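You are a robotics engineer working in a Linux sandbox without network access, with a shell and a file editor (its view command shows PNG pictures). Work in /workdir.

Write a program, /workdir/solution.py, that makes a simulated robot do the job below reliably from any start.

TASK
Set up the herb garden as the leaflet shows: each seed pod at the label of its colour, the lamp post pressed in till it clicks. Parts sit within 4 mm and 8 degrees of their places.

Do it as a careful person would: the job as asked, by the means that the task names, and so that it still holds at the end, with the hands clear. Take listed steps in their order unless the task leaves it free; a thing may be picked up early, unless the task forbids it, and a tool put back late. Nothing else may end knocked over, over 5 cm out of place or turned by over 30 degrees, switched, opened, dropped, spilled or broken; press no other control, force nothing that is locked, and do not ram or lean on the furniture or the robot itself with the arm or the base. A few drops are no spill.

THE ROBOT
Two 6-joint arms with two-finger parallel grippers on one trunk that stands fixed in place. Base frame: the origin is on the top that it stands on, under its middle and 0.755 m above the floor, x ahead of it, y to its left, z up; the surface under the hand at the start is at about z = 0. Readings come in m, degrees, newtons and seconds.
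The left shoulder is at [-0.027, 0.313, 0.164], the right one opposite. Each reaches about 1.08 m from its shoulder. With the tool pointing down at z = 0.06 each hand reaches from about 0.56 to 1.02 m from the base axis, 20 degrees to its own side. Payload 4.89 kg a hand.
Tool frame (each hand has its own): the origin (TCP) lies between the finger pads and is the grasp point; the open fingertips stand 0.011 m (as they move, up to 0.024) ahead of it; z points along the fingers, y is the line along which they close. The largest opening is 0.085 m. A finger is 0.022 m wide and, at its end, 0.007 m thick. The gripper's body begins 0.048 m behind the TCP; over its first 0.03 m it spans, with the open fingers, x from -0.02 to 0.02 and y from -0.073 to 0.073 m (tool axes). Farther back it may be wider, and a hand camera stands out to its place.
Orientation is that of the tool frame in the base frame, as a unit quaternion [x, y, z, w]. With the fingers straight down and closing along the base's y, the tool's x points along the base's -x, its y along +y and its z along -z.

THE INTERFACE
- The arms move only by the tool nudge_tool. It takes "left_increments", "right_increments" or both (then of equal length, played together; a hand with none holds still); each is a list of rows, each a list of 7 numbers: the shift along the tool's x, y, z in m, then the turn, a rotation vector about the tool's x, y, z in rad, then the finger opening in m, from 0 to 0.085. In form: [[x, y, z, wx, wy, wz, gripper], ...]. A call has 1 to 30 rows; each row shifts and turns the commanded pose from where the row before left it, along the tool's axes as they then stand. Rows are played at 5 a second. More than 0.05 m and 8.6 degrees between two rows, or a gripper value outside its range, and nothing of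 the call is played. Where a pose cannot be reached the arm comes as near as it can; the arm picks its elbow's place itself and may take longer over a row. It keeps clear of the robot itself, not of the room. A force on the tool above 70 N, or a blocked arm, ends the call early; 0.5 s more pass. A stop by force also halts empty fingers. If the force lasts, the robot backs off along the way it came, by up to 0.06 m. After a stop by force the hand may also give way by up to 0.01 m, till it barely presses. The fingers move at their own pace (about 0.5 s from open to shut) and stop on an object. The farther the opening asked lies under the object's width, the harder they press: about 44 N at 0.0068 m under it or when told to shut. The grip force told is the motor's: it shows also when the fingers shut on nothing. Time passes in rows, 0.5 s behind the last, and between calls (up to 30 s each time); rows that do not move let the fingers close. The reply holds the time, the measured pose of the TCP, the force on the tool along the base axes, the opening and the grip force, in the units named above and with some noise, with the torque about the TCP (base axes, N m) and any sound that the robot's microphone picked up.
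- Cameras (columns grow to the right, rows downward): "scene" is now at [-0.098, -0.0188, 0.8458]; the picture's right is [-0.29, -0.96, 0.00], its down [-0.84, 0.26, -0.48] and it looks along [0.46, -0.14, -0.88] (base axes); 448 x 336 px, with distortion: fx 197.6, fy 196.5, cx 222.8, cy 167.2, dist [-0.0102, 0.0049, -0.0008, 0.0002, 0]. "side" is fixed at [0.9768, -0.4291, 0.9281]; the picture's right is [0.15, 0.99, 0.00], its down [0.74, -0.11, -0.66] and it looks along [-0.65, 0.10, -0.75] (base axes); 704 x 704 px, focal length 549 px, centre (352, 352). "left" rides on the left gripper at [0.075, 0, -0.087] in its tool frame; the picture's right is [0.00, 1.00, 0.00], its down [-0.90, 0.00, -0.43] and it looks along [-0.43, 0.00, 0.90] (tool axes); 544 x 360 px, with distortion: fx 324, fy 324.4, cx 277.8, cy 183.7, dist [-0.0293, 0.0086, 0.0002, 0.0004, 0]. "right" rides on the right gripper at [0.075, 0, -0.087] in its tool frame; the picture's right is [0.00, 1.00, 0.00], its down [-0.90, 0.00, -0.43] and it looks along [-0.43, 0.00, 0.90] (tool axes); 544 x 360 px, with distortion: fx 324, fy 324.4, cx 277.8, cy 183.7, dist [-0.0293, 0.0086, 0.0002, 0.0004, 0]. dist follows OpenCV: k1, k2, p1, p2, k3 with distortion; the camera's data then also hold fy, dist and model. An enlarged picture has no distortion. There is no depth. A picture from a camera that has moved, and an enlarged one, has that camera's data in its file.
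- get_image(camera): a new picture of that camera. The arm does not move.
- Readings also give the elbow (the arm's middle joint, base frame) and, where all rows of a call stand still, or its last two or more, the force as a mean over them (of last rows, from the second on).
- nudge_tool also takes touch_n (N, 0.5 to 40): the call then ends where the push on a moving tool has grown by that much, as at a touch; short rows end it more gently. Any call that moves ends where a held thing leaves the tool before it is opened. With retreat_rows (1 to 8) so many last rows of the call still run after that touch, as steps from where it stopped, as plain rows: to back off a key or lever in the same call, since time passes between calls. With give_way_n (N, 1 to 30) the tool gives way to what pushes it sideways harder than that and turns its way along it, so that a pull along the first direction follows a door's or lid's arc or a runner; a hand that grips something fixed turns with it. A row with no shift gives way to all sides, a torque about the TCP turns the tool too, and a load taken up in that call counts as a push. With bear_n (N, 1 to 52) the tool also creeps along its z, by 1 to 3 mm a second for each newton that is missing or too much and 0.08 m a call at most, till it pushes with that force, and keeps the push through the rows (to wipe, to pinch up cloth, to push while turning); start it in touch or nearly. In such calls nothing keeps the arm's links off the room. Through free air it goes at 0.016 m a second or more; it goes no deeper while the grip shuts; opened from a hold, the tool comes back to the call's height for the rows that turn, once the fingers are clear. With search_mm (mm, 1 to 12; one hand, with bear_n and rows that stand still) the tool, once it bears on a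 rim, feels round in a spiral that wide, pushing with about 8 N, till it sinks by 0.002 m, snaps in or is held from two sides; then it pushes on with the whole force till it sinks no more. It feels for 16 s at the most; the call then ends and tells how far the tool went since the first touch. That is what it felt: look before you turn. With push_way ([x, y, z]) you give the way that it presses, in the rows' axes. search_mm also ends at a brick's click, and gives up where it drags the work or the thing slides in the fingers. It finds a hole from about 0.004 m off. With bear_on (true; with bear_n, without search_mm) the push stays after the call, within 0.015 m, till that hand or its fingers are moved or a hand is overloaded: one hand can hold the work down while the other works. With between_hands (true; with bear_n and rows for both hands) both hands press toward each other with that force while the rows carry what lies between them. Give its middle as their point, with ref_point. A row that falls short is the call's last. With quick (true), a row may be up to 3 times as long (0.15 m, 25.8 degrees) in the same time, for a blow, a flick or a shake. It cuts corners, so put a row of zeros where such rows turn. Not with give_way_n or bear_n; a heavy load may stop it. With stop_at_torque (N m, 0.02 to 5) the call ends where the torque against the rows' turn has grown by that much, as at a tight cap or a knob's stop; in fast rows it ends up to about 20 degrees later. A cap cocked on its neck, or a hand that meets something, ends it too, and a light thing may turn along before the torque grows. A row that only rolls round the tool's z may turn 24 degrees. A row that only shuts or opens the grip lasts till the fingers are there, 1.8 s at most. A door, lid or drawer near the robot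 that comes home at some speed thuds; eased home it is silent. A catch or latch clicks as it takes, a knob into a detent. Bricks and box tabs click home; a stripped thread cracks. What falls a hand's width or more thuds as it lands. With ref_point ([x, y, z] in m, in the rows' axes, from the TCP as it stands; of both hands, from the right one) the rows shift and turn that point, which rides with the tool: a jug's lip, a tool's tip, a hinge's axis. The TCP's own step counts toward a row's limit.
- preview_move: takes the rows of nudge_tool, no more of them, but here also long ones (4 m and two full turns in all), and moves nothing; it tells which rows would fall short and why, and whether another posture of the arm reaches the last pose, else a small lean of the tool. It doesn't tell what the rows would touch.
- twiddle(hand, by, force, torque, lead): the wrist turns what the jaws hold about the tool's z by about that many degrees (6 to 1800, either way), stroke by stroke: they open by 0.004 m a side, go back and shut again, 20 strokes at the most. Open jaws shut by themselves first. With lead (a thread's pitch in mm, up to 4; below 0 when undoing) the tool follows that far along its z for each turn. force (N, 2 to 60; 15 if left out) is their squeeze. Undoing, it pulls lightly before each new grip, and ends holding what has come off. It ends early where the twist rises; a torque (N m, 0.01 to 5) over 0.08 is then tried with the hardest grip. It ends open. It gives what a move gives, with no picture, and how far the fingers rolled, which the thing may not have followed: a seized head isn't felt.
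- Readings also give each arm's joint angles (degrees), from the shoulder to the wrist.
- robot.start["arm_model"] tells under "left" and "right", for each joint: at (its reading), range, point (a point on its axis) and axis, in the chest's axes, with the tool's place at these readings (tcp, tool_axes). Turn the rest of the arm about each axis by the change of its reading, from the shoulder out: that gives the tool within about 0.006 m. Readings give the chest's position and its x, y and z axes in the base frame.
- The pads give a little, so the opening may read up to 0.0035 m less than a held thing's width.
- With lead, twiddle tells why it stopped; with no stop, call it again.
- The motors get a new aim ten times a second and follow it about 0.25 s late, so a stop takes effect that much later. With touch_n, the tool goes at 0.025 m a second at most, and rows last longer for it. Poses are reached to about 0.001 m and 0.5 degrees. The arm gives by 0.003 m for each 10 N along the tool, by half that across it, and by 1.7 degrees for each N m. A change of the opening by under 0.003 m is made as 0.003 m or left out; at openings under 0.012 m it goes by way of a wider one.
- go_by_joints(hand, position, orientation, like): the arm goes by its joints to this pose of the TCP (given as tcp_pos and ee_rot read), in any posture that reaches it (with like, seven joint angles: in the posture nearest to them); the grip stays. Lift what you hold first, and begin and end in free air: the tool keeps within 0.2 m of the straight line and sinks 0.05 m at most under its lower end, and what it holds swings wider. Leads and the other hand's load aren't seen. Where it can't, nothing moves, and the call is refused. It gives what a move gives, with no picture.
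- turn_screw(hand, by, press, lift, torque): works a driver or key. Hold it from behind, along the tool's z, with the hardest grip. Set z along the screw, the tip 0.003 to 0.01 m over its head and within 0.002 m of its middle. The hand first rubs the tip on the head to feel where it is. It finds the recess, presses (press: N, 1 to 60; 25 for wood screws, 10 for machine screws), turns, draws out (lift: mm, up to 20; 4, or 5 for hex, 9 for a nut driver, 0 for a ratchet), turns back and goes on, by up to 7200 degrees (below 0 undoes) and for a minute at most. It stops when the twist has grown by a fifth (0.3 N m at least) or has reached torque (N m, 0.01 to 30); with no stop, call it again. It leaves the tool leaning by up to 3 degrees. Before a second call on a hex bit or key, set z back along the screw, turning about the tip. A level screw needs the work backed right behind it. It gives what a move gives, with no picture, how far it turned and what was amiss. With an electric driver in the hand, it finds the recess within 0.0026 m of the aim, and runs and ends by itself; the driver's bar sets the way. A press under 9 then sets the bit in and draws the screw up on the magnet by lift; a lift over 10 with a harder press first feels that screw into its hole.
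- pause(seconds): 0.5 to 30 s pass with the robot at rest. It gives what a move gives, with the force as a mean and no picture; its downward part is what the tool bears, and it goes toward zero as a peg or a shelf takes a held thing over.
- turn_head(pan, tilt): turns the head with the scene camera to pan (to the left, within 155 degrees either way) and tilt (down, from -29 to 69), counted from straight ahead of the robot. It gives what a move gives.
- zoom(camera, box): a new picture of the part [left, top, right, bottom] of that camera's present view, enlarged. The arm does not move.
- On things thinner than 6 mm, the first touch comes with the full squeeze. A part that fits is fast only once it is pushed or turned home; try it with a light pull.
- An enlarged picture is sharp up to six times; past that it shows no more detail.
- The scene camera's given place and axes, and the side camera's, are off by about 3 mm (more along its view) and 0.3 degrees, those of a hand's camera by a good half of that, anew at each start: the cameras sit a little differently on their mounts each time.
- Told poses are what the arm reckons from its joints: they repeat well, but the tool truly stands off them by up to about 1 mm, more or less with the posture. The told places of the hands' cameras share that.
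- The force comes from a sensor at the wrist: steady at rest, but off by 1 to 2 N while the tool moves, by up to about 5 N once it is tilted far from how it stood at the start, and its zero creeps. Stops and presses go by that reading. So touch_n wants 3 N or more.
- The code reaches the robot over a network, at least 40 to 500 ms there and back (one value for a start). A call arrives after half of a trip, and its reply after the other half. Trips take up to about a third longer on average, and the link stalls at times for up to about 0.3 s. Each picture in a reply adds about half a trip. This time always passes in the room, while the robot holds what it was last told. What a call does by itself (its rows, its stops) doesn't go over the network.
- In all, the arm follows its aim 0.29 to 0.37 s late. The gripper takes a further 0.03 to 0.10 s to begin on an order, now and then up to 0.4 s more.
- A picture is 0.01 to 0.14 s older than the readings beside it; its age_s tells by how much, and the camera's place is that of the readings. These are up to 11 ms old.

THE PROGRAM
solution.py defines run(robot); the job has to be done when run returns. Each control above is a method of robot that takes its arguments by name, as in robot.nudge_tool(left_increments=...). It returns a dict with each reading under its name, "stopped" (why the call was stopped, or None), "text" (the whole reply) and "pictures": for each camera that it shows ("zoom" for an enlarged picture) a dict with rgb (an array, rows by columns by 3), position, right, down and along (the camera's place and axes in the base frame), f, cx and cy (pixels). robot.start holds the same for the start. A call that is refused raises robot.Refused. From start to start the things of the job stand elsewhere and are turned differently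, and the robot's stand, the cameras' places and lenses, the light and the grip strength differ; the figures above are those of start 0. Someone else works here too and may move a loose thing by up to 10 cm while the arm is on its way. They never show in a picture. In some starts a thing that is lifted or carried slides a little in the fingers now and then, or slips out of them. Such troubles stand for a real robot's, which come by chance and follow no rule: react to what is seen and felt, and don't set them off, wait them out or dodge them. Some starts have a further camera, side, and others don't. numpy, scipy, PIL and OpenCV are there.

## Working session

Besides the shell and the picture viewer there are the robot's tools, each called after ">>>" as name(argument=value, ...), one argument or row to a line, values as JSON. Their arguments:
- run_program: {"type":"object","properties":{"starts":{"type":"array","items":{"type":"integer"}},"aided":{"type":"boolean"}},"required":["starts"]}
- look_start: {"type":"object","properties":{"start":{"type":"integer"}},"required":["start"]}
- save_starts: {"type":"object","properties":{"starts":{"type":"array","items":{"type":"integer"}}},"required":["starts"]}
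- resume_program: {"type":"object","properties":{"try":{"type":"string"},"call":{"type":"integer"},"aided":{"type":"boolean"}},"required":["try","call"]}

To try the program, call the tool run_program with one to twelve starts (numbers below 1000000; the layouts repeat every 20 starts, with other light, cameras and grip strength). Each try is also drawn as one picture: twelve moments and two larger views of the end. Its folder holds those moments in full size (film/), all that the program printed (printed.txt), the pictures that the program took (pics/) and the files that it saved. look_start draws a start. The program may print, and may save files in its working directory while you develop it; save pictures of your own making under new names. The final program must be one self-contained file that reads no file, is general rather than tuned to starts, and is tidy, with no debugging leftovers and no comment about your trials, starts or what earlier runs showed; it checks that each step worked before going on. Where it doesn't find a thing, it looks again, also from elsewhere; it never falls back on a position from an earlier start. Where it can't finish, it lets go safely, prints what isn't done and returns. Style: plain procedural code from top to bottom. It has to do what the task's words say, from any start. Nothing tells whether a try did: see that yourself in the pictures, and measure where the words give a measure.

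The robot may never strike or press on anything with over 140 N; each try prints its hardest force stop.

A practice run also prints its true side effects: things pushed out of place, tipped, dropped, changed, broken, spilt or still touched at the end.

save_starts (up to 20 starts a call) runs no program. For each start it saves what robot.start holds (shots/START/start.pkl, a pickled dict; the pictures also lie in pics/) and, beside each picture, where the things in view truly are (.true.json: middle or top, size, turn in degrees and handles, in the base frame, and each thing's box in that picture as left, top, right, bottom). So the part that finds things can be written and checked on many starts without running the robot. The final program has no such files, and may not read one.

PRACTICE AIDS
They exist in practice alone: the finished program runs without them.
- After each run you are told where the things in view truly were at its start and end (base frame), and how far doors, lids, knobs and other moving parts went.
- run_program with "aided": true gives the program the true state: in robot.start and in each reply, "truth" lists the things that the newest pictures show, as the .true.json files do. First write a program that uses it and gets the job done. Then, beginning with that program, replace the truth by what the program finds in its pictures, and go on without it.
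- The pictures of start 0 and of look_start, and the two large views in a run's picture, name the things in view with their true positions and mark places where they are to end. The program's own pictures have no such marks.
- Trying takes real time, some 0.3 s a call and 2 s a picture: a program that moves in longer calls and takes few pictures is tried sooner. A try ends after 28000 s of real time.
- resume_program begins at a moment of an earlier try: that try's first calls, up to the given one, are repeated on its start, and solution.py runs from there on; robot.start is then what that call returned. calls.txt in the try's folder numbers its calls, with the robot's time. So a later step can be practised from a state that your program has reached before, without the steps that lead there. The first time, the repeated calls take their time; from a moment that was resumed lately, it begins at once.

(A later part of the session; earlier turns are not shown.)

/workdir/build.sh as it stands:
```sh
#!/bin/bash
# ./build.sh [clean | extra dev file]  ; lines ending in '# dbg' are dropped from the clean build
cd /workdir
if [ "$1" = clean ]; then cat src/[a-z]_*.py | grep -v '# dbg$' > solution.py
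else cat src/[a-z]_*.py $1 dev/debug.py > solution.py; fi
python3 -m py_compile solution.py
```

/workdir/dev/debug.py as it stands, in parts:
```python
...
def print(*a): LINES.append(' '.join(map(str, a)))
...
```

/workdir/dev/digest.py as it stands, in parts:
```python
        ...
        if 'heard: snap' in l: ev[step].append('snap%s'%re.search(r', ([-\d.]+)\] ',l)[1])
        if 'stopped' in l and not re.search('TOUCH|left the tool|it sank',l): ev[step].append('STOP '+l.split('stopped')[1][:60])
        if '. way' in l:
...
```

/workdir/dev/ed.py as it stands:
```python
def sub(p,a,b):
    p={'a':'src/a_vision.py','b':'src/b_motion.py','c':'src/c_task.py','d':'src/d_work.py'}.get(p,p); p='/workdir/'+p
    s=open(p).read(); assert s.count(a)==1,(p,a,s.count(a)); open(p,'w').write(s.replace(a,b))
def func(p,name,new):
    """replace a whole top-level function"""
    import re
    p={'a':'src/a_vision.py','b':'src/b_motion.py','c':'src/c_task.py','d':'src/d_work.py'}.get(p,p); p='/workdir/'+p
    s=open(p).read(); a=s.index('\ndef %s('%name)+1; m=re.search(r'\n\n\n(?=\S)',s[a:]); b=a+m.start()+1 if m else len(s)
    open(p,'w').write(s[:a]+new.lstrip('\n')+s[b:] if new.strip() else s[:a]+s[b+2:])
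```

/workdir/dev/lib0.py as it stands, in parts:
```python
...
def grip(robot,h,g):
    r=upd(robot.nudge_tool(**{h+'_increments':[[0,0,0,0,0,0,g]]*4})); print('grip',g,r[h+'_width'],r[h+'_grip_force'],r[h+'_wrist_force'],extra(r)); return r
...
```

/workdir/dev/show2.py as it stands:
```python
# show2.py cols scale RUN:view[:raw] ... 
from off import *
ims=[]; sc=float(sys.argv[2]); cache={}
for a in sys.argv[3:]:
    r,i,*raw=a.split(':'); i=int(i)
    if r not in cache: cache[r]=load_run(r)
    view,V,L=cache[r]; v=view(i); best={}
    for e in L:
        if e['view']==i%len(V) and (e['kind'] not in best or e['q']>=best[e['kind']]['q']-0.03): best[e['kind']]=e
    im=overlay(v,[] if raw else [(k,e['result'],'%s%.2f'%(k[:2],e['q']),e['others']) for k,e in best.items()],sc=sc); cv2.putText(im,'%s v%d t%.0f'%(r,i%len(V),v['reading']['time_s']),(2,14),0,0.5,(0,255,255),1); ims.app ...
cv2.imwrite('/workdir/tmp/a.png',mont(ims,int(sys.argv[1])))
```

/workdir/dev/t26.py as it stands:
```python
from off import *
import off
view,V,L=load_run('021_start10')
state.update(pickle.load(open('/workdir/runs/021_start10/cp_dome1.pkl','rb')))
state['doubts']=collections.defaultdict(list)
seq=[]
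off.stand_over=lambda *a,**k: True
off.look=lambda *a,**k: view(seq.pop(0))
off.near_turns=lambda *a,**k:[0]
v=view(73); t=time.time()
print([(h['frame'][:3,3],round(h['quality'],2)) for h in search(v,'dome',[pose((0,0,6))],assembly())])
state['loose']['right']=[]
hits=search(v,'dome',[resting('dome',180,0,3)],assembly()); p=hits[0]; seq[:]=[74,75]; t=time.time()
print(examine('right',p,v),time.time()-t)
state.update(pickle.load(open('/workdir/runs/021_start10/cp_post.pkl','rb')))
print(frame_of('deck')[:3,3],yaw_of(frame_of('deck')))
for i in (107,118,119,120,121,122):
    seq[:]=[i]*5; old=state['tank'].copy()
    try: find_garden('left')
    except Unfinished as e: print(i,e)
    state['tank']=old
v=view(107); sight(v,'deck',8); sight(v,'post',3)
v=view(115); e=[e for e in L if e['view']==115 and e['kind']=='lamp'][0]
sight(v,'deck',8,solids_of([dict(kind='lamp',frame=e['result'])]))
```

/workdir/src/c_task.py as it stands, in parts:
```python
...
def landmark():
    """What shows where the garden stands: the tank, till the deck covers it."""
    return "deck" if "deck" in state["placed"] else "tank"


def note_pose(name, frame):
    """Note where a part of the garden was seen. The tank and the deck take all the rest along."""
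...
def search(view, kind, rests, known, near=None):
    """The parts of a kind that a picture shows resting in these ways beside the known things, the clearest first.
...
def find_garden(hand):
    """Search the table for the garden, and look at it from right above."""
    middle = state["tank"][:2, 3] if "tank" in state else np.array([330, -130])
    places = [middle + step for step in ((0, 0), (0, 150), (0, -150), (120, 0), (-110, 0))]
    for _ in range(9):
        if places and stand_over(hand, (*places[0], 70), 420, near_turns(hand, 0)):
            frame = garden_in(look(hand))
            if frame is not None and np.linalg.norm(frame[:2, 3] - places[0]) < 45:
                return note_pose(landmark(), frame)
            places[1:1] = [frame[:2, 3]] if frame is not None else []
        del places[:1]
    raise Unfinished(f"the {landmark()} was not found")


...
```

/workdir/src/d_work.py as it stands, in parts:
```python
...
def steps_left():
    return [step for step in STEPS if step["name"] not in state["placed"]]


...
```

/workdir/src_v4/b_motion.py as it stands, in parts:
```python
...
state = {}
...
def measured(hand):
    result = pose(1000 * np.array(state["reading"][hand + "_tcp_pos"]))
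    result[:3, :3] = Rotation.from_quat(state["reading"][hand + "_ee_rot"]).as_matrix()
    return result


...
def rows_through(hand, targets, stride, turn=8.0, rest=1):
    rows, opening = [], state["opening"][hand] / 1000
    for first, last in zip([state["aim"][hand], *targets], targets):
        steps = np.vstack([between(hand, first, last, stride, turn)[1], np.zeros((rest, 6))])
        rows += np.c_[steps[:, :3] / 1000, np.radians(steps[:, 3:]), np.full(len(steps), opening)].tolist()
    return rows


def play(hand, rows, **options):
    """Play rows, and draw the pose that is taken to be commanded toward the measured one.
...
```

```bash
cd /workdir/dev && python3 - <<'E'
from ed import *
sub('c','''                return note_pose(landmark(), frame)
''','''                note_pose(landmark(), frame)
                return
''')
E
cat > sab.py <<'E'


# ---- induced drops (dev only)
import random
DROPPED = set(); DROP = dict(circulator=1, deck=1, gauge=1, basket=.7, pod=.7, dome=.6, post=1, lamp=1)
def sabotage(hand, part, grip, way):
    name = steps_left()[0]["name"]
    if name in DROPPED: return False
    DROPPED.add(name)
    if random.random() > DROP[part["kind"]]: return False
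    rows = rows_through(hand, way, 22)
    n = min(len(rows) - 3, random.randint(4, 20))
    rows = rows[:n + 2]
    state["opening"][hand] = grip["width"] + 4
    for r in rows[n:]: r[6] = state["opening"][hand] / 1000
    play(hand, rows)
    print('  SABOTAGE', n, measured(hand)[:3, 3])
    return True
E
python3 t26.py 2>&1 | tail -22; cd ..; ./build.sh dev/sab.py
```

```text
[(array([ 247.43, -548.84,    5.48]), np.float64(0.62)), (array([ 312.06, -549.12,    5.72]), np.float64(0.58)), (array([ 460.71, -469.37,    5.85]), np.float64(0.45)), (array([ 376.24, -544.25,    5.91]), np.float64(0.44))]
  . examine dome [ 460.71 -470.95   20.44] tilt 179.35 low 2.44 0.72 True
  . examine dome [ 460.36 -469.12   21.62] tilt 1.6 low 3.04 0.64 True
True 1.00653076171875
[ 298.93 -136.45   70.  ] -152.5781740843078
  . garden [ 298.5  -136.21] -152.8 0.97
  . garden [ 298.59 -136.98] -152.78 0.91
  . garden [ 299.   -137.12] -152.95 0.87
  . garden [ 299.14 -136.84] -152.65 0.77
  . garden [ 299.1  -136.61] -152.92 0.93
  . garden
  . garden
  . garden
  . garden
  . garden
122 the deck was not found
  . sight deck [ 0.24 -0.39 -0.02  0.01  0.   -0.22] 0.95
  . sight post [-0.57  0.75 -0.    0.03 -0.    0.35] 0.64
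  . sight deck [-0.3   3.05 -0.02  0.    0.    0.03] 0.43
```

>>> run_program(
  starts=[22,24,25,27,28,33],
)

```text
start 22: the program ran to its end; ended at 885 s after 297 calls; force stops 0; side effects: none; picture: runs/022_start22/film.png
truly, at the start (base frame, m): herb garden tank middle [0.351, -0.147, 0.038], turned -86.0 degrees; water circulator middle [0.25, 0.067, 0.025], turned 0.0 degrees; planting deck middle [0.375, 0.231, 0.019], turned -180.0 degrees; water gauge middle [0.315, 0.067, 0.039], turned -90.0 degrees; net basket middle [0.247, -0.38, 0.03], turned -90.0 degrees; sprouting dome middle [0.247, -0.55, 0.024], turned -90.0 degrees; net basket middle [0.311, -0.38, 0.03], turned -90.0 degrees; sprouting dome middle [0.311, -0.55, 0.024], turned -90.0 degrees; net basket middle [0.375, -0.38, 0.03], turned -90.0 degrees; sprouting dome middle [0.375, -0.55, 0.024], turned -90.0 degrees; net basket middle [0.439, -0.38, 0.03], turned -90.0 degrees; sprouting dome middle [0.439, -0.55, 0.024], turned -90.0 degrees; net basket middle [0.503, -0.38, 0.03], turned -90.0 degrees; sprouting dome middle [0.503, -0.55, 0.024], turned -90.0 degrees; green seed pod middle [0.439, -0.465, 0.034], turned -90.0 degrees; yellow seed pod middle [0.247, -0.465, 0.034], turned -90.0 degrees
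truly, at the end (base frame, m): herb garden tank middle [0.352, -0.143, 0.038], turned -86.0 degrees; water circulator middle [0.295, -0.026, 0.036], turned -50.0 degrees; planting deck middle [0.375, 0.231, 0.019], turned -180.0 degrees; water gauge middle [0.315, 0.067, 0.039], turned -90.0 degrees; net basket middle [0.247, -0.38, 0.03], turned -90.0 degrees; sprouting dome middle [0.247, -0.55, 0.024], turned -90.0 degrees; net basket middle [0.311, -0.38, 0.03], turned -90.0 degrees; sprouting dome middle [0.311, -0.55, 0.024], turned -90.0 degrees; net basket middle [0.375, -0.38, 0.03], turned -90.0 degrees; sprouting dome middle [0.375, -0.55, 0.024], turned -90.0 degrees; net basket middle [0.439, -0.38, 0.03], turned -90.0 degrees; sprouting dome middle [0.439, -0.55, 0.024], turned -90.0 degrees; net basket middle [0.503, -0.38, 0.03], turned -90.0 degrees; sprouting dome middle [0.503, -0.55, 0.024], turned -90.0 degrees; green seed pod middle [0.439, -0.465, 0.034], turned -90.0 degrees; yellow seed pod middle [0.247, -0.465, 0.034], turned -90.0 degrees
Not done: circulator, deck, gauge, basket 1, basket 2, basket 3, basket 4, basket 5, pod 1 | cpu 515 views 85

start 24: the program ran to its end; ended at 757 s after 257 calls; force stops 0; side effects: none; picture: runs/022_start24/film.png
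truly, at the start (base frame, m): herb garden tank middle [0.327, -0.086, 0.038], turned 1.0 degrees; water circulator middle [0.25, 0.067, 0.025], turned 0.0 degrees; planting deck middle [0.375, 0.231, 0.019], turned -180.0 degrees; water gauge middle [0.315, 0.067, 0.039], turned -90.0 degrees; net basket middle [0.247, -0.38, 0.03], turned -90.0 degrees; sprouting dome middle [0.247, -0.55, 0.024], turned -90.0 degrees; net basket middle [0.311, -0.38, 0.03], turned -90.0 degrees; sprouting dome middle [0.311, -0.55, 0.024], turned -90.0 degrees; net basket middle [0.375, -0.38, 0.03], turned -90.0 degrees; sprouting dome middle [0.375, -0.55, 0.024], turned -90.0 degrees; net basket middle [0.439, -0.38, 0.03], turned -90.0 degrees; sprouting dome middle [0.439, -0.55, 0.024], turned -90.0 degrees; net basket middle [0.503, -0.38, 0.03], turned -90.0 degrees; sprouting dome middle [0.503, -0.55, 0.024], turned -90.0 degrees; green seed pod middle [0.439, -0.465, 0.034], turned -90.0 degrees; yellow seed pod middle [0.247, -0.465, 0.034], turned -90.0 degrees
truly, at the end (base frame, m): herb garden tank middle [0.232, -0.063, 0.038], turned 3.0 degrees; water circulator middle [0.272, 0.062, 0.021], turned 86.0 degrees; planting deck middle [0.375, 0.231, 0.019], turned -180.0 degrees; water gauge middle [0.315, 0.067, 0.039], turned -90.0 degrees; net basket middle [0.247, -0.38, 0.03], turned -90.0 degrees; sprouting dome middle [0.247, -0.55, 0.024], turned -90.0 degrees; net basket middle [0.311, -0.38, 0.03], turned -90.0 degrees; sprouting dome middle [0.311, -0.55, 0.024], turned -90.0 degrees; net basket middle [0.375, -0.38, 0.03], turned -90.0 degrees; sprouting dome middle [0.375, -0.55, 0.024], turned -90.0 degrees; net basket middle [0.439, -0.38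, 0.03], turned -90.0 degrees; sprouting dome middle [0.439, -0.55, 0.024], turned -90.0 degrees; net basket middle [0.503, -0.38, 0.03], turned -90.0 degrees; sprouting dome middle [0.503, -0.55, 0.024], turned -90.0 degrees; green seed pod middle [0.439, -0.465, 0.034], turned -90.0 degrees; yellow seed pod middle [0.247, -0.465, 0.034], turned -90.0 degrees
Not done: circulator, deck, gauge, basket 1, basket 2, basket 3, basket 4, basket 5, pod 1 | cpu 372 views 62

start 25: the program ran to its end; ended at 1355 s after 511 calls; force stops 0; side effects: none; picture: runs/022_start25/film.png
truly, at the start (base frame, m): herb garden tank middle [0.343, -0.154, 0.038], turned -89.0 degrees; water circulator middle [0.25, 0.067, 0.025], turned 0.0 degrees; planting deck middle [0.375, 0.231, 0.019], turned -180.0 degrees; water gauge middle [0.325, 0.047, 0.039], turned 31.0 degrees; net basket middle [0.247, -0.38, 0.03], turned -90.0 degrees; sprouting dome middle [0.247, -0.55, 0.024], turned -90.0 degrees; net basket middle [0.311, -0.38, 0.03], turned -90.0 degrees; sprouting dome middle [0.311, -0.55, 0.024], turned -90.0 degrees; net basket middle [0.375, -0.38, 0.03], turned -90.0 degrees; sprouting dome middle [0.375, -0.55, 0.024], turned -90.0 degrees; net basket middle [0.439, -0.38, 0.03], turned -90.0 degrees; sprouting dome middle [0.439, -0.55, 0.024], turned -90.0 degrees; net basket middle [0.503, -0.38, 0.03], turned -90.0 degrees; sprouting dome middle [0.503, -0.55, 0.024], turned -90.0 degrees; green seed pod middle [0.439, -0.465, 0.034], turned -90.0 degrees; yellow seed pod middle [0.247, -0.465, 0.034], turned -90.0 degrees
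truly, at the end (base frame, m): herb garden tank middle [0.343, -0.154, 0.038], turned -89.0 degrees; water circulator middle [0.317, -0.06, 0.027], turned -88.0 degrees; planting deck middle [0.33, -0.155, 0.082], turned -89.0 degrees; water gauge middle [0.32, -0.24, 0.064], turned -95.0 degrees; net basket middle [0.247, -0.38, 0.03], turned -90.0 degrees; sprouting dome middle [0.247, -0.55, 0.024], turned -90.0 degrees; net basket middle [0.349, -0.212, 0.071], turned -82.0 degrees; sprouting dome middle [0.311, -0.55, 0.024], turned -90.0 degrees; net basket middle [0.348, -0.155, 0.071], turned -90.0 degrees; sprouting dome middle [0.375, -0.55, 0.024], turned -90.0 degrees; net basket middle [0.346, -0.042, 0.071], turned -88.0 degrees; sprouting dome middle [0.439, -0.55, 0.024], turned -90.0 degrees; net basket middle [0.346, -0.098, 0.071], turned -71.0 degrees; sprouting dome middle [0.503, -0.55, 0.024], turned -90.0 degrees; green seed pod middle [0.439, -0.465, 0.034], turned -90.0 degrees; yellow seed pod middle [0.247, -0.465, 0.034], turned -90.0 degrees
Not done: basket 5, pod 1, pod 2, pod 3, pod 4, pod 5, dome 1, dome 2, dome 3, dome 4, dom | cpu 646 views 137

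start 27: the program ran to its end; ended at 1601 s after 764 calls; force stops 1, the hardest at 106 N; side effects: none; picture: runs/022_start27/film.png
truly, at the start (base frame, m): herb garden tank middle [0.29, -0.154, 0.038], turned 26.0 degrees; water circulator middle [0.25, 0.067, 0.025], turned 0.0 degrees; planting deck middle [0.375, 0.231, 0.019], turned -180.0 degrees; water gauge middle [0.315, 0.067, 0.039], turned -90.0 degrees; net basket middle [0.247, -0.38, 0.03], turned -90.0 degrees; sprouting dome middle [0.247, -0.55, 0.024], turned -90.0 degrees; net basket middle [0.311, -0.409, 0.03], turned -50.0 degrees; sprouting dome middle [0.311, -0.55, 0.024], turned -90.0 degrees; net basket middle [0.375, -0.38, 0.03], turned -90.0 degrees; sprouting dome middle [0.375, -0.55, 0.024], turned -90.0 degrees; net basket middle [0.439, -0.38, 0.03], turned -90.0 degrees; sprouting dome middle [0.439, -0.55, 0.024], turned -90.0 degrees; net basket middle [0.503, -0.38, 0.03], turned -90.0 degrees; sprouting dome middle [0.503, -0.55, 0.024], turned -90.0 degrees; green seed pod middle [0.439, -0.465, 0.034], turned -90.0 degrees; yellow seed pod middle [0.247, -0.465, 0.034], turned -90.0 degrees
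truly, at the end (base frame, m): herb garden tank middle [0.333, -0.116, 0.038], turned 26.0 degrees; water circulator middle [0.258, -0.18, 0.027], turned 26.0 degrees; planting deck middle [0.338, -0.127, 0.082], turned 26.0 degrees; water gauge middle [0.419, -0.102, 0.064], turned -83.0 degrees; net basket middle [0.33, -0.113, 0.071], turned -81.0 degrees; sprouting dome middle [0.381, -0.086, 0.102], turned -75.0 degrees; net basket middle [0.431, -0.062, 0.071], turned -10.0 degrees; sprouting dome middle [0.331, -0.113, 0.102], turned -7.0 degrees; net basket middle [0.38, -0.086, 0.071], turned -130.0 degrees; sprouting dome middle [0.281, -0.135, 0.102], turned -64.0 degrees; net basket middle [0.281, -0.135, 0.071], turned -96.0 degrees; sprouting dome middle [0.367, -0.309, 0.019], turned -16.0 degrees; net basket middle [0.23, -0.161, 0.071], turned -95.0 degrees; sprouting dome middle [0.23, -0.161, 0.102], turned -94.0 degrees; green seed pod middle [0.23, -0.161, 0.079], turned -95.0 degrees; yellow seed pod middle [0.281, -0.136, 0.079], turned -93.0 degrees
Not done: dome 5, post, lamp | cpu 437 views 189

start 28: the program ran to its end; ended at 1062 s after 379 calls; force stops 0; side effects: none; picture: runs/022_start28/film.png
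truly, at the start (base frame, m): herb garden tank middle [0.327, -0.118, 0.038], turned -5.0 degrees; water circulator middle [0.25, 0.067, 0.025], turned 0.0 degrees; planting deck middle [0.375, 0.231, 0.019], turned -180.0 degrees; water gauge middle [0.315, 0.067, 0.039], turned -90.0 degrees; net basket middle [0.247, -0.38, 0.03], turned -90.0 degrees; sprouting dome middle [0.247, -0.55, 0.024], turned -90.0 degrees; net basket middle [0.311, -0.38, 0.03], turned -90.0 degrees; sprouting dome middle [0.311, -0.55, 0.024], turned -90.0 degrees; net basket middle [0.375, -0.38, 0.03], turned -90.0 degrees; sprouting dome middle [0.375, -0.55, 0.024], turned -90.0 degrees; net basket middle [0.439, -0.38, 0.03], turned -90.0 degrees; sprouting dome middle [0.439, -0.55, 0.024], turned -90.0 degrees; net basket middle [0.503, -0.38, 0.03], turned -90.0 degrees; sprouting dome middle [0.503, -0.55, 0.024], turned -90.0 degrees; green seed pod middle [0.439, -0.465, 0.034], turned -90.0 degrees; yellow seed pod middle [0.247, -0.465, 0.034], turned -90.0 degrees
truly, at the end (base frame, m): herb garden tank middle [0.327, -0.118, 0.038], turned -5.0 degrees; water circulator middle [0.23, -0.133, 0.027], turned -5.0 degrees; planting deck middle [0.326, -0.131, 0.082], turned -6.0 degrees; water gauge middle [0.408, -0.151, 0.064], turned 132.0 degrees; net basket middle [0.384, -0.119, 0.071], turned -121.0 degrees; sprouting dome middle [0.248, -0.551, 0.024], turned -90.0 degrees; net basket middle [0.329, -0.114, 0.071], turned -95.0 degrees; sprouting dome middle [0.312, -0.551, 0.024], turned -90.0 degrees; net basket middle [0.271, -0.107, 0.071], turned -95.0 degrees; sprouting dome middle [0.376, -0.551, 0.024], turned -90.0 degrees; net basket middle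 [0.382, -0.225, 0.017], turned 34.0 degrees; sprouting dome middle [0.44, -0.551, 0.024], turned -90.0 degrees; net basket middle [0.216, -0.102, 0.071], turned -95.0 degrees; sprouting dome middle [0.504, -0.55, 0.024], turned -90.0 degrees; green seed pod middle [0.439, -0.466, 0.034], turned -90.0 degrees; yellow seed pod middle [0.247, -0.466, 0.034], turned -90.0 degrees
Not done: basket 5, pod 1, pod 2, pod 3, pod 4, pod 5, dome 1, dome 2, dome 3, dome 4, dom | cpu 390 views 96

start 33: the program ran to its end; ended at 1822 s after 816 calls; force stops 0; side effects: none; picture: runs/022_start33/film.png
truly, at the start (base frame, m): herb garden tank middle [0.354, -0.127, 0.038], turned 19.0 degrees; water circulator middle [0.25, 0.067, 0.025], turned 0.0 degrees; planting deck middle [0.375, 0.231, 0.019], turned -180.0 degrees; water gauge middle [0.315, 0.067, 0.039], turned -90.0 degrees; net basket middle [0.247, -0.38, 0.03], turned -90.0 degrees; sprouting dome middle [0.247, -0.55, 0.024], turned -90.0 degrees; net basket middle [0.312, -0.37, 0.03], turned -86.0 degrees; sprouting dome middle [0.311, -0.55, 0.024], turned -90.0 degrees; net basket middle [0.375, -0.38, 0.03], turned -90.0 degrees; sprouting dome middle [0.375, -0.55, 0.024], turned -90.0 degrees; net basket middle [0.439, -0.38, 0.03], turned -90.0 degrees; sprouting dome middle [0.439, -0.55, 0.024], turned -90.0 degrees; net basket middle [0.503, -0.38, 0.03], turned -90.0 degrees; sprouting dome middle [0.503, -0.55, 0.024], turned -90.0 degrees; green seed pod middle [0.439, -0.465, 0.034], turned -90.0 degrees; yellow seed pod middle [0.247, -0.465, 0.034], turned -90.0 degrees
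truly, at the end (base frame, m): herb garden tank middle [0.354, -0.127, 0.038], turned 19.0 degrees; water circulator middle [0.272, -0.181, 0.027], turned -161.0 degrees; planting deck middle [0.358, -0.139, 0.082], turned 19.0 degrees; water gauge middle [0.441, -0.124, 0.064], turned 160.0 degrees; net basket middle [0.458, -0.086, 0.071], turned -90.0 degrees; sprouting dome middle [0.458, -0.085, 0.102], turned -85.0 degrees; net basket middle [0.404, -0.103, 0.071], turned -44.0 degrees; sprouting dome middle [0.404, -0.103, 0.102], turned -84.0 degrees; net basket middle [0.352, -0.121, 0.071], turned -65.0 degrees; sprouting dome middle [0.353, -0.121, 0.102], turned -78.0 degrees; net basket middle [0.246, -0.158, 0.071], turned -85.0 degrees; sprouting dome middle [0.301, -0.141, 0.102], turned -71.0 degrees; net basket middle [0.3, -0.141, 0.071], turned -117.0 degrees; sprouting dome middle [0.246, -0.158, 0.102], turned -86.0 degrees; green seed pod middle [0.246, -0.157, 0.079], turned -88.0 degrees; yellow seed pod middle [0.3, -0.14, 0.079], turned -82.0 degrees
Not done: post, lamp | cpu 476 views 197
```

```bash
cd /workdir; for s in 22 24; do echo == $s; grep -v "^  . way\|  at " runs/022_start$s/log.txt | cut -c1-175 | head -42; done
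```

```text
== 22
circulator
  . garden [ 339.8  -147.28] -86.06 0.8 (v0 t3)
  . cal left [-0.46 -0.67  0.4  -0.15  0.04 -0.08] [ 1.05  0.37  0.01 -0.01  0.    0.07] 0.26 4 (v4 t23)
  . seen dec(376,231)0.96 lam(376,88)0.99 pos(502,67)0.58 gau(316,67)0.52 cir(251,67)0.49 (v5 t27)
  . plan circulator at [251.    67.     6.34] cost -12.08 depth 4.2 tilts 0.01 0.0 turns 132.11 50.81 refused 0 (v5 t27)
  . hover circulator [250.78  67.03   5.45] moved [ 0.22 -0.03 -0.89 -0.05  0.01  0.1 ] 0.96 (v6 t40)
  . grip 9.9 39.1 [-0.18  0.28 -0.35  0.07  0.02  0.12] [-0.1, 0.3, 0.4] (v6 t45)
  SABOTAGE 16 [315.4 -41.6 137.2]
  it slipped out
  . seen dec(376,231)0.93 lam(376,88)0.99 pos(502,67)0.60 gau(317,67)0.53 (v7 t53)
  . fallen (332,-28,63)152/0.76 (315,36,62)150/0.64 (697,40,18)83/0.61 (324,-49,20)130/0.60 (330,-14,99)142/0.59 (370,19,100)139/0.58 (691,-39,20)142/0.57 (567,29,23)91/0.56 (
  . examine circulator [325.95 -43.08  55.38] tilt 153.83 low 37.21 0.62 True (v8 t86)
  . examine circulator [326.03 -43.46  52.09] tilt 154.67 low 33.87 0.34 True (v9 t95)
  . examine circulator [301.27  27.59  29.52] tilt 90.03 low 10.18 0.53 True (v10 t98)
  . examine circulator [301.55  27.6   28.5 ] tilt 89.88 low 9.51 0.32 True (v11 t102)
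  . examine circulator [684.35  45.42  62.18] tilt 170.63 low 43.43 0.65 True (v12 t107)
  . examine circulator [684.36  50.28  62.14] tilt 170.92 low 43.38 0.48 True (v13 t111)
  . seen dec(376,231)0.93 lam(376,88)0.99 pos(502,67)0.60 gau(317,67)0.53 (v14 t116)
  . fallen (271,-160,60)97/0.65 (330,3,99)147/0.64 (274,-133,101)97/0.61 (564,-260,20)148/0.60 (577,-130,20)145/0.60 (291,-33,63)152/0.59 (622,-272,21)147/0.58 (298,-18,23)91/
  . examine circulator [ 269.96 -152.83   83.35] tilt 88.66 low 62.88 0.57 True (v15 t148)
  . examine circulator [ 270.43 -156.59   57.62] tilt 90.25 low 42.49 0.33 True (v16 t157)
  . examine circulator [339.68  13.44  73.02] tilt 148.19 low 54.57 0.63 True (v17 t160)
  . examine circulator [339.23  11.91  60.17] tilt 89.93 low 40.93 0.4 True (v18 t164)
  . examine circulator [ 269.29 -142.31   61.18] tilt 158.51 low 42.79 0.55 True (v19 t167)
  . examine circulator [ 269.8  -142.4    66.29] tilt 146.65 low 46.64 0.4 False (v20 t171)
  . seen dec(376,231)0.93 lam(376,88)0.99 pos(502,67)0.60 gau(317,67)0.53 cir(574,108)0.51 (v21 t178)
  . no plan 0 31 0 (v21 t178)
  . no plan 0 92 0 (v21 t178)
  . no plan 0 92 0 (v21 t178)
  . no plan 0 92 0 (v21 t178)
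  . seen dec(376,231)0.98 lam(377,88)0.99 pos(502,67)0.60 gau(316,67)0.49 (v22 t189)
  . fallen (370,18,99)152/0.68 (329,-43,21)143/0.60 (355,16,63)146/0.57 (327,-23,62)135/0.57 (279,179,23)93/0.56 (367,106,99)139/0.56 (730,51,19)138/0.55 (330,-14,99)141/0.55 
  . examine circulator [343.84  13.26  84.28] tilt 142.09 low 64.88 0.63 True (v23 t221)
  . examine circulator [341.75  12.99  81.37] tilt 137.71 low 61.35 0.6 True (v24 t230)
  . no plan 0 31 0 (v24 t230)
  . no plan 0 92 0 (v24 t230)
  . no plan 0 92 0 (v24 t230)
  . plan circulator at [354.44  14.52  95.43] cost -3.56 depth 7 tilts 47.77 0.0 turns -115.81 -138.19 refused 0 (v24 t230)
  . hover circulator [353.37  14.24  96.17] moved [-1.3   0.22  0.19 -0.89  0.04 -0.99] 0.42 (v25 t235)
  . seen dec(376,231)0.95 lam(376,88)0.99 pos(501,67)0.59 gau(316,67)0.49 (v26 t245)
  . fallen (569,30,23)90/0.71 (332,-22,62)146/0.63 (375,17,100)140/0.60 (691,-39,20)142/0.60 (332,-32,64)87/0.59 (330,-14,100)143/0.58 (433,179,18)93/0.58 (324,-44,19)133/0.56
  . examine circulator [565.49  25.1   33.38] tilt 150.93 low 15.41 0.63 False (v27 t278)
== 24
circulator
  . garden [326.23 -99.41] 1.17 0.9 (v0 t5)
  . cal left [ 1.37 -0.7   4.18 -0.09 -0.03  0.03] [-0.04  1.01  0.04  0.01 -0.   -0.02] 0.18 4 (v4 t26)
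  . seen dec(374,231)0.93 lam(374,88)0.99 pos(499,67)0.60 gau(314,68)0.57 cir(249,68)0.74 (v5 t30)
  . plan circulator at [249.    68.05   6.48] cost -12.79 depth 4.2 tilts 0.01 0.0 turns 132.56 149.42 refused 0 (v5 t30)
  . hover circulator [248.92  66.94   6.15] moved [ 0.09  1.11 -0.32 -0.02  0.01 -0.46] 0.95 (v6 t43)
  . grip 9.9 37.4 [ 0.07 -0.29  0.51 -0.01  0.2  -0.2 ] [0.1, -0.3, 0.3] (v6 t48)
  SABOTAGE 6 [246.2  -0.6 112.2]
  it slipped out
  . seen dec(374,231)0.95 lam(374,88)1.00 pos(499,67)0.62 gau(314,68)0.58 (v7 t55)
  . fallen (360,-25,20)151/0.75 (654,48,18)84/0.67 (238,66,21)142/0.65 (364,6,100)150/0.60 (359,-10,61)131/0.58 (235,2,63)156/0.56 (708,-37,20)140/0.54 (569,28,18)90/0.53 (v7 
  . examine circulator [362.71 -20.58  21.1 ] tilt 151.68 low 3.09 0.64 False (v8 t88)
  . examine circulator [643.52  55.2   31.53] tilt 159.16 low 13.14 0.51 False (v9 t92)
  . examine circulator [247.16  65.5   19.71] tilt 89.63 low 4.13 0.86 True (v10 t97)
  . examine circulator [248.49  64.59  23.05] tilt 87.65 low 7.14 0.76 True (v11 t107)
  . no plan 0 31 0 (v11 t107)
  . no plan 0 92 0 (v11 t107)
  . plan circulator at [248.21  83.57  22.27] cost 16.47 depth 0.89 tilts 37.66 50.0 turns 146.06 -110.17 refused 0 (v11 t107)
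  . hover circulator [247.55  83.12  20.85] moved [-0.65 -1.44  0.38  0.04 -0.5  -0.01] 0.45 (v12 t120)
  . grip 40.0 29.5 [ 0.08  0.07  0.08 -0.11 -0.2   0.06] [-0.5, -0.4, -0.7] (v12 t125)
  . in hand [ 0.18 -0.15 -0.01  0.   -0.   -1.  ] 0.1 SLID [-3.25 -0.15 -0.47 -0.12  8.09 -1.  ] 0.25 (v13 t138)
    [left t=143] [236.3  66.8  42.7] [0.9, -0.3, 0.2] stopped in row 7 (left hand): TOUCH
  . seen dec(374,231)0.97 lam(374,88)0.99 pos(499,67)0.54 gau(314,68)0.52 (v14 t157)
  . fallen (582,13,22)90/0.67 (566,28,23)89/0.66 (278,180,18)93/0.62 (684,41,18)83/0.61 (363,8,100)139/0.61 (271,63,18)89/0.60 (278,21,21)143/0.59 (359,-10,61)132/0.58 (v14 t1
  . examine circulator [581.24  12.1   40.04] tilt 149.61 low 22.01 0.59 False (v15 t190)
  . examine circulator [563.53  24.38  35.98] tilt 150.12 low 18.06 0.62 False (v16 t192)
  . examine circulator [288.23 180.27  51.95] tilt 89.5 low 31.59 0.61 True (v17 t197)
  . examine circulator [294.82 175.9   28.46] tilt 144.19 low 9.42 0.36 True (v18 t200)
  . seen dec(374,231)0.97 lam(374,88)0.99 pos(499,67)0.54 gau(314,68)0.52 (v19 t204)
  . fallen (271,23,63)148/0.68 (-111,-1,18)89/0.61 (149,-85,20)159/0.61 (-25,30,18)84/0.60 (551,-100,61)140/0.60 (239,20,99)139/0.59 (282,60,19)87/0.58 (521,-87,99)140/0.56 (v
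  . examine circulator [276.08  17.09  69.12] tilt 142.12 low 49.65 0.61 True (v20 t236)
  . examine circulator [279.58  15.51  38.28] tilt 139.74 low 18.43 0.59 False (v21 t245)
  . examine circulator [-104.72    4.49   24.32] tilt 91.19 low 3.69 0.37 True (v22 t255)
  . examine circulator [149.21 -85.14  34.72] tilt 90.15 low 12.58 0.64 True (v23 t259)
  . examine circulator [145.   -88.47   9.83] tilt 146.56 low -7.73 0.62 False (v24 t264)
  . seen dec(374,231)0.97 lam(374,88)0.99 pos(499,67)0.54 gau(314,68)0.52 cir(579,111)0.56 (v25 t271)
  . no plan 0 31 0 (v25 t271)
  . no plan 0 92 0 (v25 t271)
  . no plan 0 92 0 (v25 t271)
  . no plan 0 92 0 (v25 t271)
  . seen dec(375,231)0.96 lam(374,88)1.00 pos(499,67)0.54 gau(314,67)0.49 (v26 t282)
  . fallen (360,-25,20)151/0.75 (266,63,19)138/0.61 (364,6,100)150/0.60 (695,39,18)83/0.59 (281,62,18)88/0.58 (360,-11,61)131/0.56 (240,3,63)157/0.56 (702,-50,20)141/0.55 (v26
```

```bash
cd /workdir/dev; python3 show2.py 3 0.85 022_start22:7:raw 022_start22:8:raw 022_start22:9:raw 022_start24:10 022_start24:11 022_start24:12 022_start24:13 022_start24:14:raw 022_start24:19:raw
```

```text
(no output)
```

View /workdir/tmp/a.png

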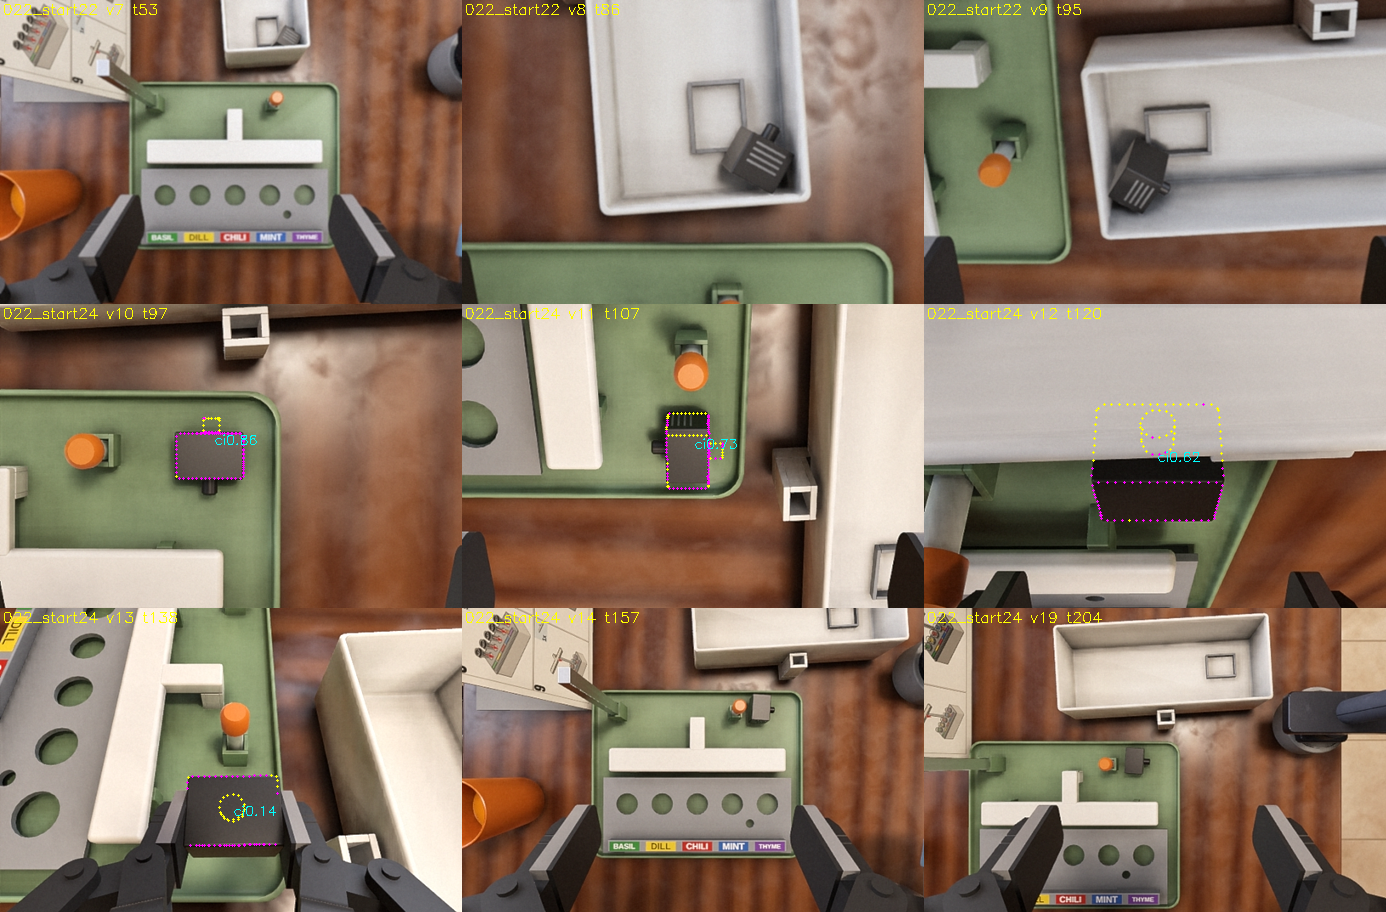

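```bash
cd /workdir; cat > dev/story.py <<'E'
import sys,re
# story.py RUN [from-step] : the drops and recoveries, briefly
t=open('/workdir/runs/%s/log.txt'%sys.argv[1]).read().split('\n'); on=len(sys.argv)<3; n=0; mx=int(sys.argv[3]) if len(sys.argv)>3 else 999; out=[]; last=''
for l in t:
    if len(sys.argv)>2 and l==sys.argv[2]: on=True
    if not on: continue
    v=re.search(r'\(v(\d+) t(\d+)\)$',l); v=' v'+v[1] if v else ''
    l=re.sub(r'\s+',' ',re.sub(r'(\d)\.\d+(?=[ \]])',lambda m:m[0][:3],l)).replace('[ ','[').replace(' ]',']')
    if not l.startswith(' '): out.append('\n'+l+':')
    elif 'SABOT' in l: out.append('SAB'+l[9:])
    elif 'left the tool' in l: out.append('NATURAL')
    elif '. fallen' in l: out.append('fallen'+' '.join(l.split()[2:5])+v)
    elif '. examine' in l: m=re.search(r'\[(.*)\] tilt (\S+) low (\S+) (\S+) (\S+)',l); out.append('ex[%s]t%s l%s q%s%s'%(' '.join('%.0f'%float(x) for x in m[1].split()),m[2][:-2],m[3][:-2],m[4],m[5][0])+v)
    elif 'no plan' in l: out.append('np'+l.split()[3])
    elif '. plan' in l:
        m=re.search(r'\[(.*)\] cost (\S+) depth (\S+) tilts (\S+) (\S+)',l)
        if float(m[4])>25: out.append('plan d%s t%s/%s'%(m[3],m[4],m[5]))
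    elif '. hover' in l:
        q=float(l.split()[-3])
        if q<.65: out.append('hover%.2f'%q+v)
    elif '. check' in l:
        q=float(l.split()[-3]); out.append(('OK' if q>.55 else 'check%.2f'%q)+v)
    elif 'SLID' in l: out.append(l[l.index('SLID'):l.rindex(']')+1]+v)
    elif 'garden' in l or 'force' in l or 'blocked' in l or 'reach' in l: out.append(l[:150])
print(' '.join(out)[:mx*10])
E
for s in 25 28; do python3 dev/story.py 022_start$s circulator 520; done
```

```text
circulator:  . garden [330.9 -154.4] -88.6 0.8 (v0 t3) SAB 12 [278.8 12.6 136.7] fallen(564,31,18)90/0.8 (373,8,100)151/0.6 (729,51,20)137/0.5 v11 ex[565 24 36]t150 l17 q0.6F v12 ex[367 13 95]t146 l76 q0.5F v13 ex[722 51 23]t89 l7 q0.5T v14 ex[722 51 16]t88 l0 q0.3F v15 np0 np0 np0 np0 fallen(328,-34,63)151/0.8 (569,29,18)90/0.7 (281,179,18)93/0.6 v19 ex[319 -48 58]t90 l36 q0.7F v20 ex[565 25 31]t150 l13 q0.6F v21 ex[289 180 58]t89 l38 q0.6F v22 fallen(562,76,21)151/0.8 (570,77,23)89/0.8 (610,90,23)91/0.8 v23 ex[561 72 32]t149 l14 q0.6F v24 ex[562 72 37]t148 l18 q0.6F v25 ex[593 82 40]t147 l22 q0.4F v26 np0 np0 np0 np0 fallen(331,-14,100)151/0.6 (697,40,19)83/0.6 (289,54,99)157/0.6 v28 ex[328 1 137]t161 l118 q0.6T v29 ex[330 4 115]t90 l98 q0.4F v30 ex[680 42 58]t151 l40 q0.6T v31 ex[680 46 78]t150 l60 q0.4T v32 ex[279 44 73]t91 l52 q0.4F v33 np0 np0 np0 np0 fallen(560,23,23)90/0.7 (322,-34,63)151/0.6 (290,51,101)97/0.5 v35 ex[568 15 22]t0 l3 q0.5F v36 ex[320 -48 34]t90 l12 q0.7F v37 ex[285 50 87]t88 l64 q0.5F v38 fallen(612,91,23)90/0.8 (612,100,23)90/0.7 (556,78,23)91/0.7 v39 ex[599 83 44]t148 l26 q0.4F v40 ex[608 91 32]t89 l10 q0.3F v41 ex[561 82 28]t166 l9 q0.6F v42 np0 np0 np0 np0 fallen(311,179,18)93/0.6 (290,52,102)97/0.6 (697,40,18)83/0.6 v44 ex[298 182 -12]t148 l-29 q0.8T v45 ex[299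 182 4]t146 l-14 q0.6T v46 ex[280 41 87]t148 l68 q0.4F v47 ex[679 43 56]t150 l38 q0.6T v48 ex[678 44 22]t154 l3 q0.4F v49 fallen(561,76,21)150/0.8 (592,95,22)90/0.8 (613,86,18)89/0.7 v50 ex[557 70 28]t89 l6 q0.6F v51 ex[571 87 50]t134 l31 q0.5F v52 ex[590 77 42]t154 l23 q0.5F v53 fallen(370,-263,98)141/0.8 (356,11,62)149/0.6 (336,11,100)150/0.6 v54 ex[374 -283 70]t148 l51 q0.6T v55 ex[375 -287 66]t84 l44 q0.6T v56 np0 np0 np0 np0 fallen(552,27,23)90/0.8 (314,179,18)93/0.6 (284,-31,60)103/0.5 v57 ex[564 12 22]t153 l3 q0.4F v58 ex[303 183 -10]t148 l-28 q0.8T v59 ex[310 183 8]t146 l-10 q0.5T v60 ex[291 -22 98]t146 l79 q0.6F v61 fallen(593,95,22)90/0.8 (272,33,65)91/0.6 (279,-29,97)88/0.6 v62 ex[570 87 48]t141 l30 q0.5F v63 ex[269 32 35]t2 l15 q0.8T v64 ex[270 32 35]t1 l15 q0.8T v65 SLID [0.4 0.1 0.8 0.0 -1.1 -0.1] v68 OK v69 
deck: SAB 7 [307.5 191.4 95.7] fallen(350,187,40)19/0.8 (v72 t744) v72 ex[350 187 40]t18 l6 q0.8T v73 ex[350 187 40]t19 l5 q0.8T v74 OK v77 
gauge: SAB 11 [330.1 -5.2 167.9] OK v84 
basket 1: SAB 16 [446.5 -168.9 108.2] fallen(v91 t924) v91 fallen(268,-291,63)72/0.6 (251,-306,21)71/0.6 (452,-173,105)179/0.5 v92 ex[275 -278 92]t79 l73 q0.4F v93 ex[245 -315 -7]t85 l-27 q0.5F v94 ex[452 -173 70]t3 l45 q0.4T v95 fallen(v96 t967) v96 OK v100 
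basket 2: SAB 9 [414.1 -144.3 133.3] fallen(v103 t1034) v103 fallen(452,-196,21)78/0.5 (528,-282,21)72/0.5 (v104 v104 ex[452 -198 18]t75 l0 q0.7T v105 ex[452 -198 17]t75 l-1 q0.7T v106 np0 plan d9.2 t45.9/30.0 OK v109 
basket 3: SAB 8 [380. -356.7 123.7] hover0.00 v113 OK v117 
basket 4: SAB 6 [321.8 -362.4 125.6] OK v123 
basket 5: fallen(v125 t1218) v125 fallen(v126 t1236) v126 fallen(v127 t1255) v127 fallen(v128 t1267) v128 fallen(v129 t1282) v129 fallen(416,-86,21)79/0.5 (424,-60,63)79/0.5 (425,-95,63)78/0.4 v130 ex[417 -79 72]t85 l50 q0.4F v131 ex[415 -62 34]t85 l13 q0.5F v132 ex[418 -96 67]t84 l46 q0.4F v133 fallen(244,-190,100)80/0.5 (67,19,21)70/0.4 (v134 v134 ex[245 -187 106]t82 l86 q0.4F v135 ex[62 19 18]t78 l-0 q0.2F v136 
Stopped: the basket 5 was not found.: 
Not done: basket 5, pod 1, pod 2, pod 3, pod 4, pod 5, dome 1, dome 2, dome 3, dome 4, dome 5, post, lamp: 
:

circulator:  . garden [326.2 -129.6] -5.4 0.9 (v0 t5) hover0.20 v6 SAB 9 [262.9 -23.6 137.5] OK v13 
deck: SAB 7 [346. 215. 95.7] fallen(343,202,46)10/0.8 (v16 t156) v16 ex[343 202 46]t10 l16 q0.8T v17 ex[343 202 47]t9 l18 q0.7T v18 OK v21 
gauge: hover0.60 v23 SAB 17 [400.1 -131. 152.7] fallen(v24 t272) v24 fallen(406,-90,90)84/0.5 (v25 t289) v25 ex[406 -90 90]t86 l81 q0.7T v26 ex[406 -89 89]t85 l79 q0.5T v27 np0 plan d4.5 t25.2/59.9 OK v31 
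basket 1: OK v39 
basket 2: SAB 9 [406.2 -264.8 85.] fallen(v42 t456) v42 fallen(530,-121,63)75/0.6 (573,-219,21)72/0.5 (517,74,20)72/0.5 v43 ex[532 -116 57]t85 l36 q0.5F v44 ex[577 -214 19]t80 l-0 q0.4F v45 ex[513 60 56]t77 l37 q0.3F v46 fallen(v47 t505) v47 OK v51 
basket 3: OK v55 
basket 4: SAB 7 [290. -330.2 125.3] fallen(236,-351,21)75/0.4 (v58 t618) v58 ex[237 -351 25]t75 l6 q0.7T v59 ex[237 -351 25]t75 l6 q0.7T v60 np0 plan d0 t36.6/79.9 fallen(526,-328,21)73/0.5 (226,-359,21)75/0.4 (v62 v62 ex[537 -317 8]t85 l-12 q0.7F v63 ex[233 -357 30]t84 l9 q0.3T v64 fallen(237,-352,21)78/0.4 (v65 t687) v65 ex[237 -352 25]t75 l6 q0.7T v66 ex[237 -351 25]t75 l6 q0.7T v67 np0 np0 np0 fallen(439,-375,21)76/0.6 (525,-322,21)72/0.5 (v70 v70 ex[439 -376 24]t76 l6 q0.7T v71 ex[439 -376 24]t76 l5 q0.6T v72 np0 OK v75 
basket 5: fallen(v77 t816) v77 fallen(381,-224,20)75/0.5 (v78 t833) v78 ex[382 -225 19]t76 l0 q0.7T v79 ex[381 -225 18]t75 l0 q0.6T v80 np0 np0 np0 np0 fallen(500,-159,99)75/0.5 (v82 t869) v82 ex[500 -163 122]t78 l102 q0.3F v83 fallen(381,-224,20)75/0.5 (v84 t890) v84 ex[381 -224 19]t75 l0 q0.7T v85 ex[381 -224 18]t75 l-0 q0.6T v86 np0 np0 np0 np0 fallen(v88 t929) v88 fallen(v89 t946) v89 fallen(v90 t967) v90 fallen(v91 t982) v91 fallen(v92 t998) v92 fallen(v93 t1016) v93 fallen(429,-106,100)84/0.8 (v94 t1036) v94 ex[420 -105 116]t86 l94 q0.4F v95 
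Stopped: the basket 5 was not found.: 
Not done: basket 5, pod 1, pod 2, pod 3, pod 4, pod 5, dome 1, dome 2, dome 3, dome 4, dome 5, post, lamp: 
:
```

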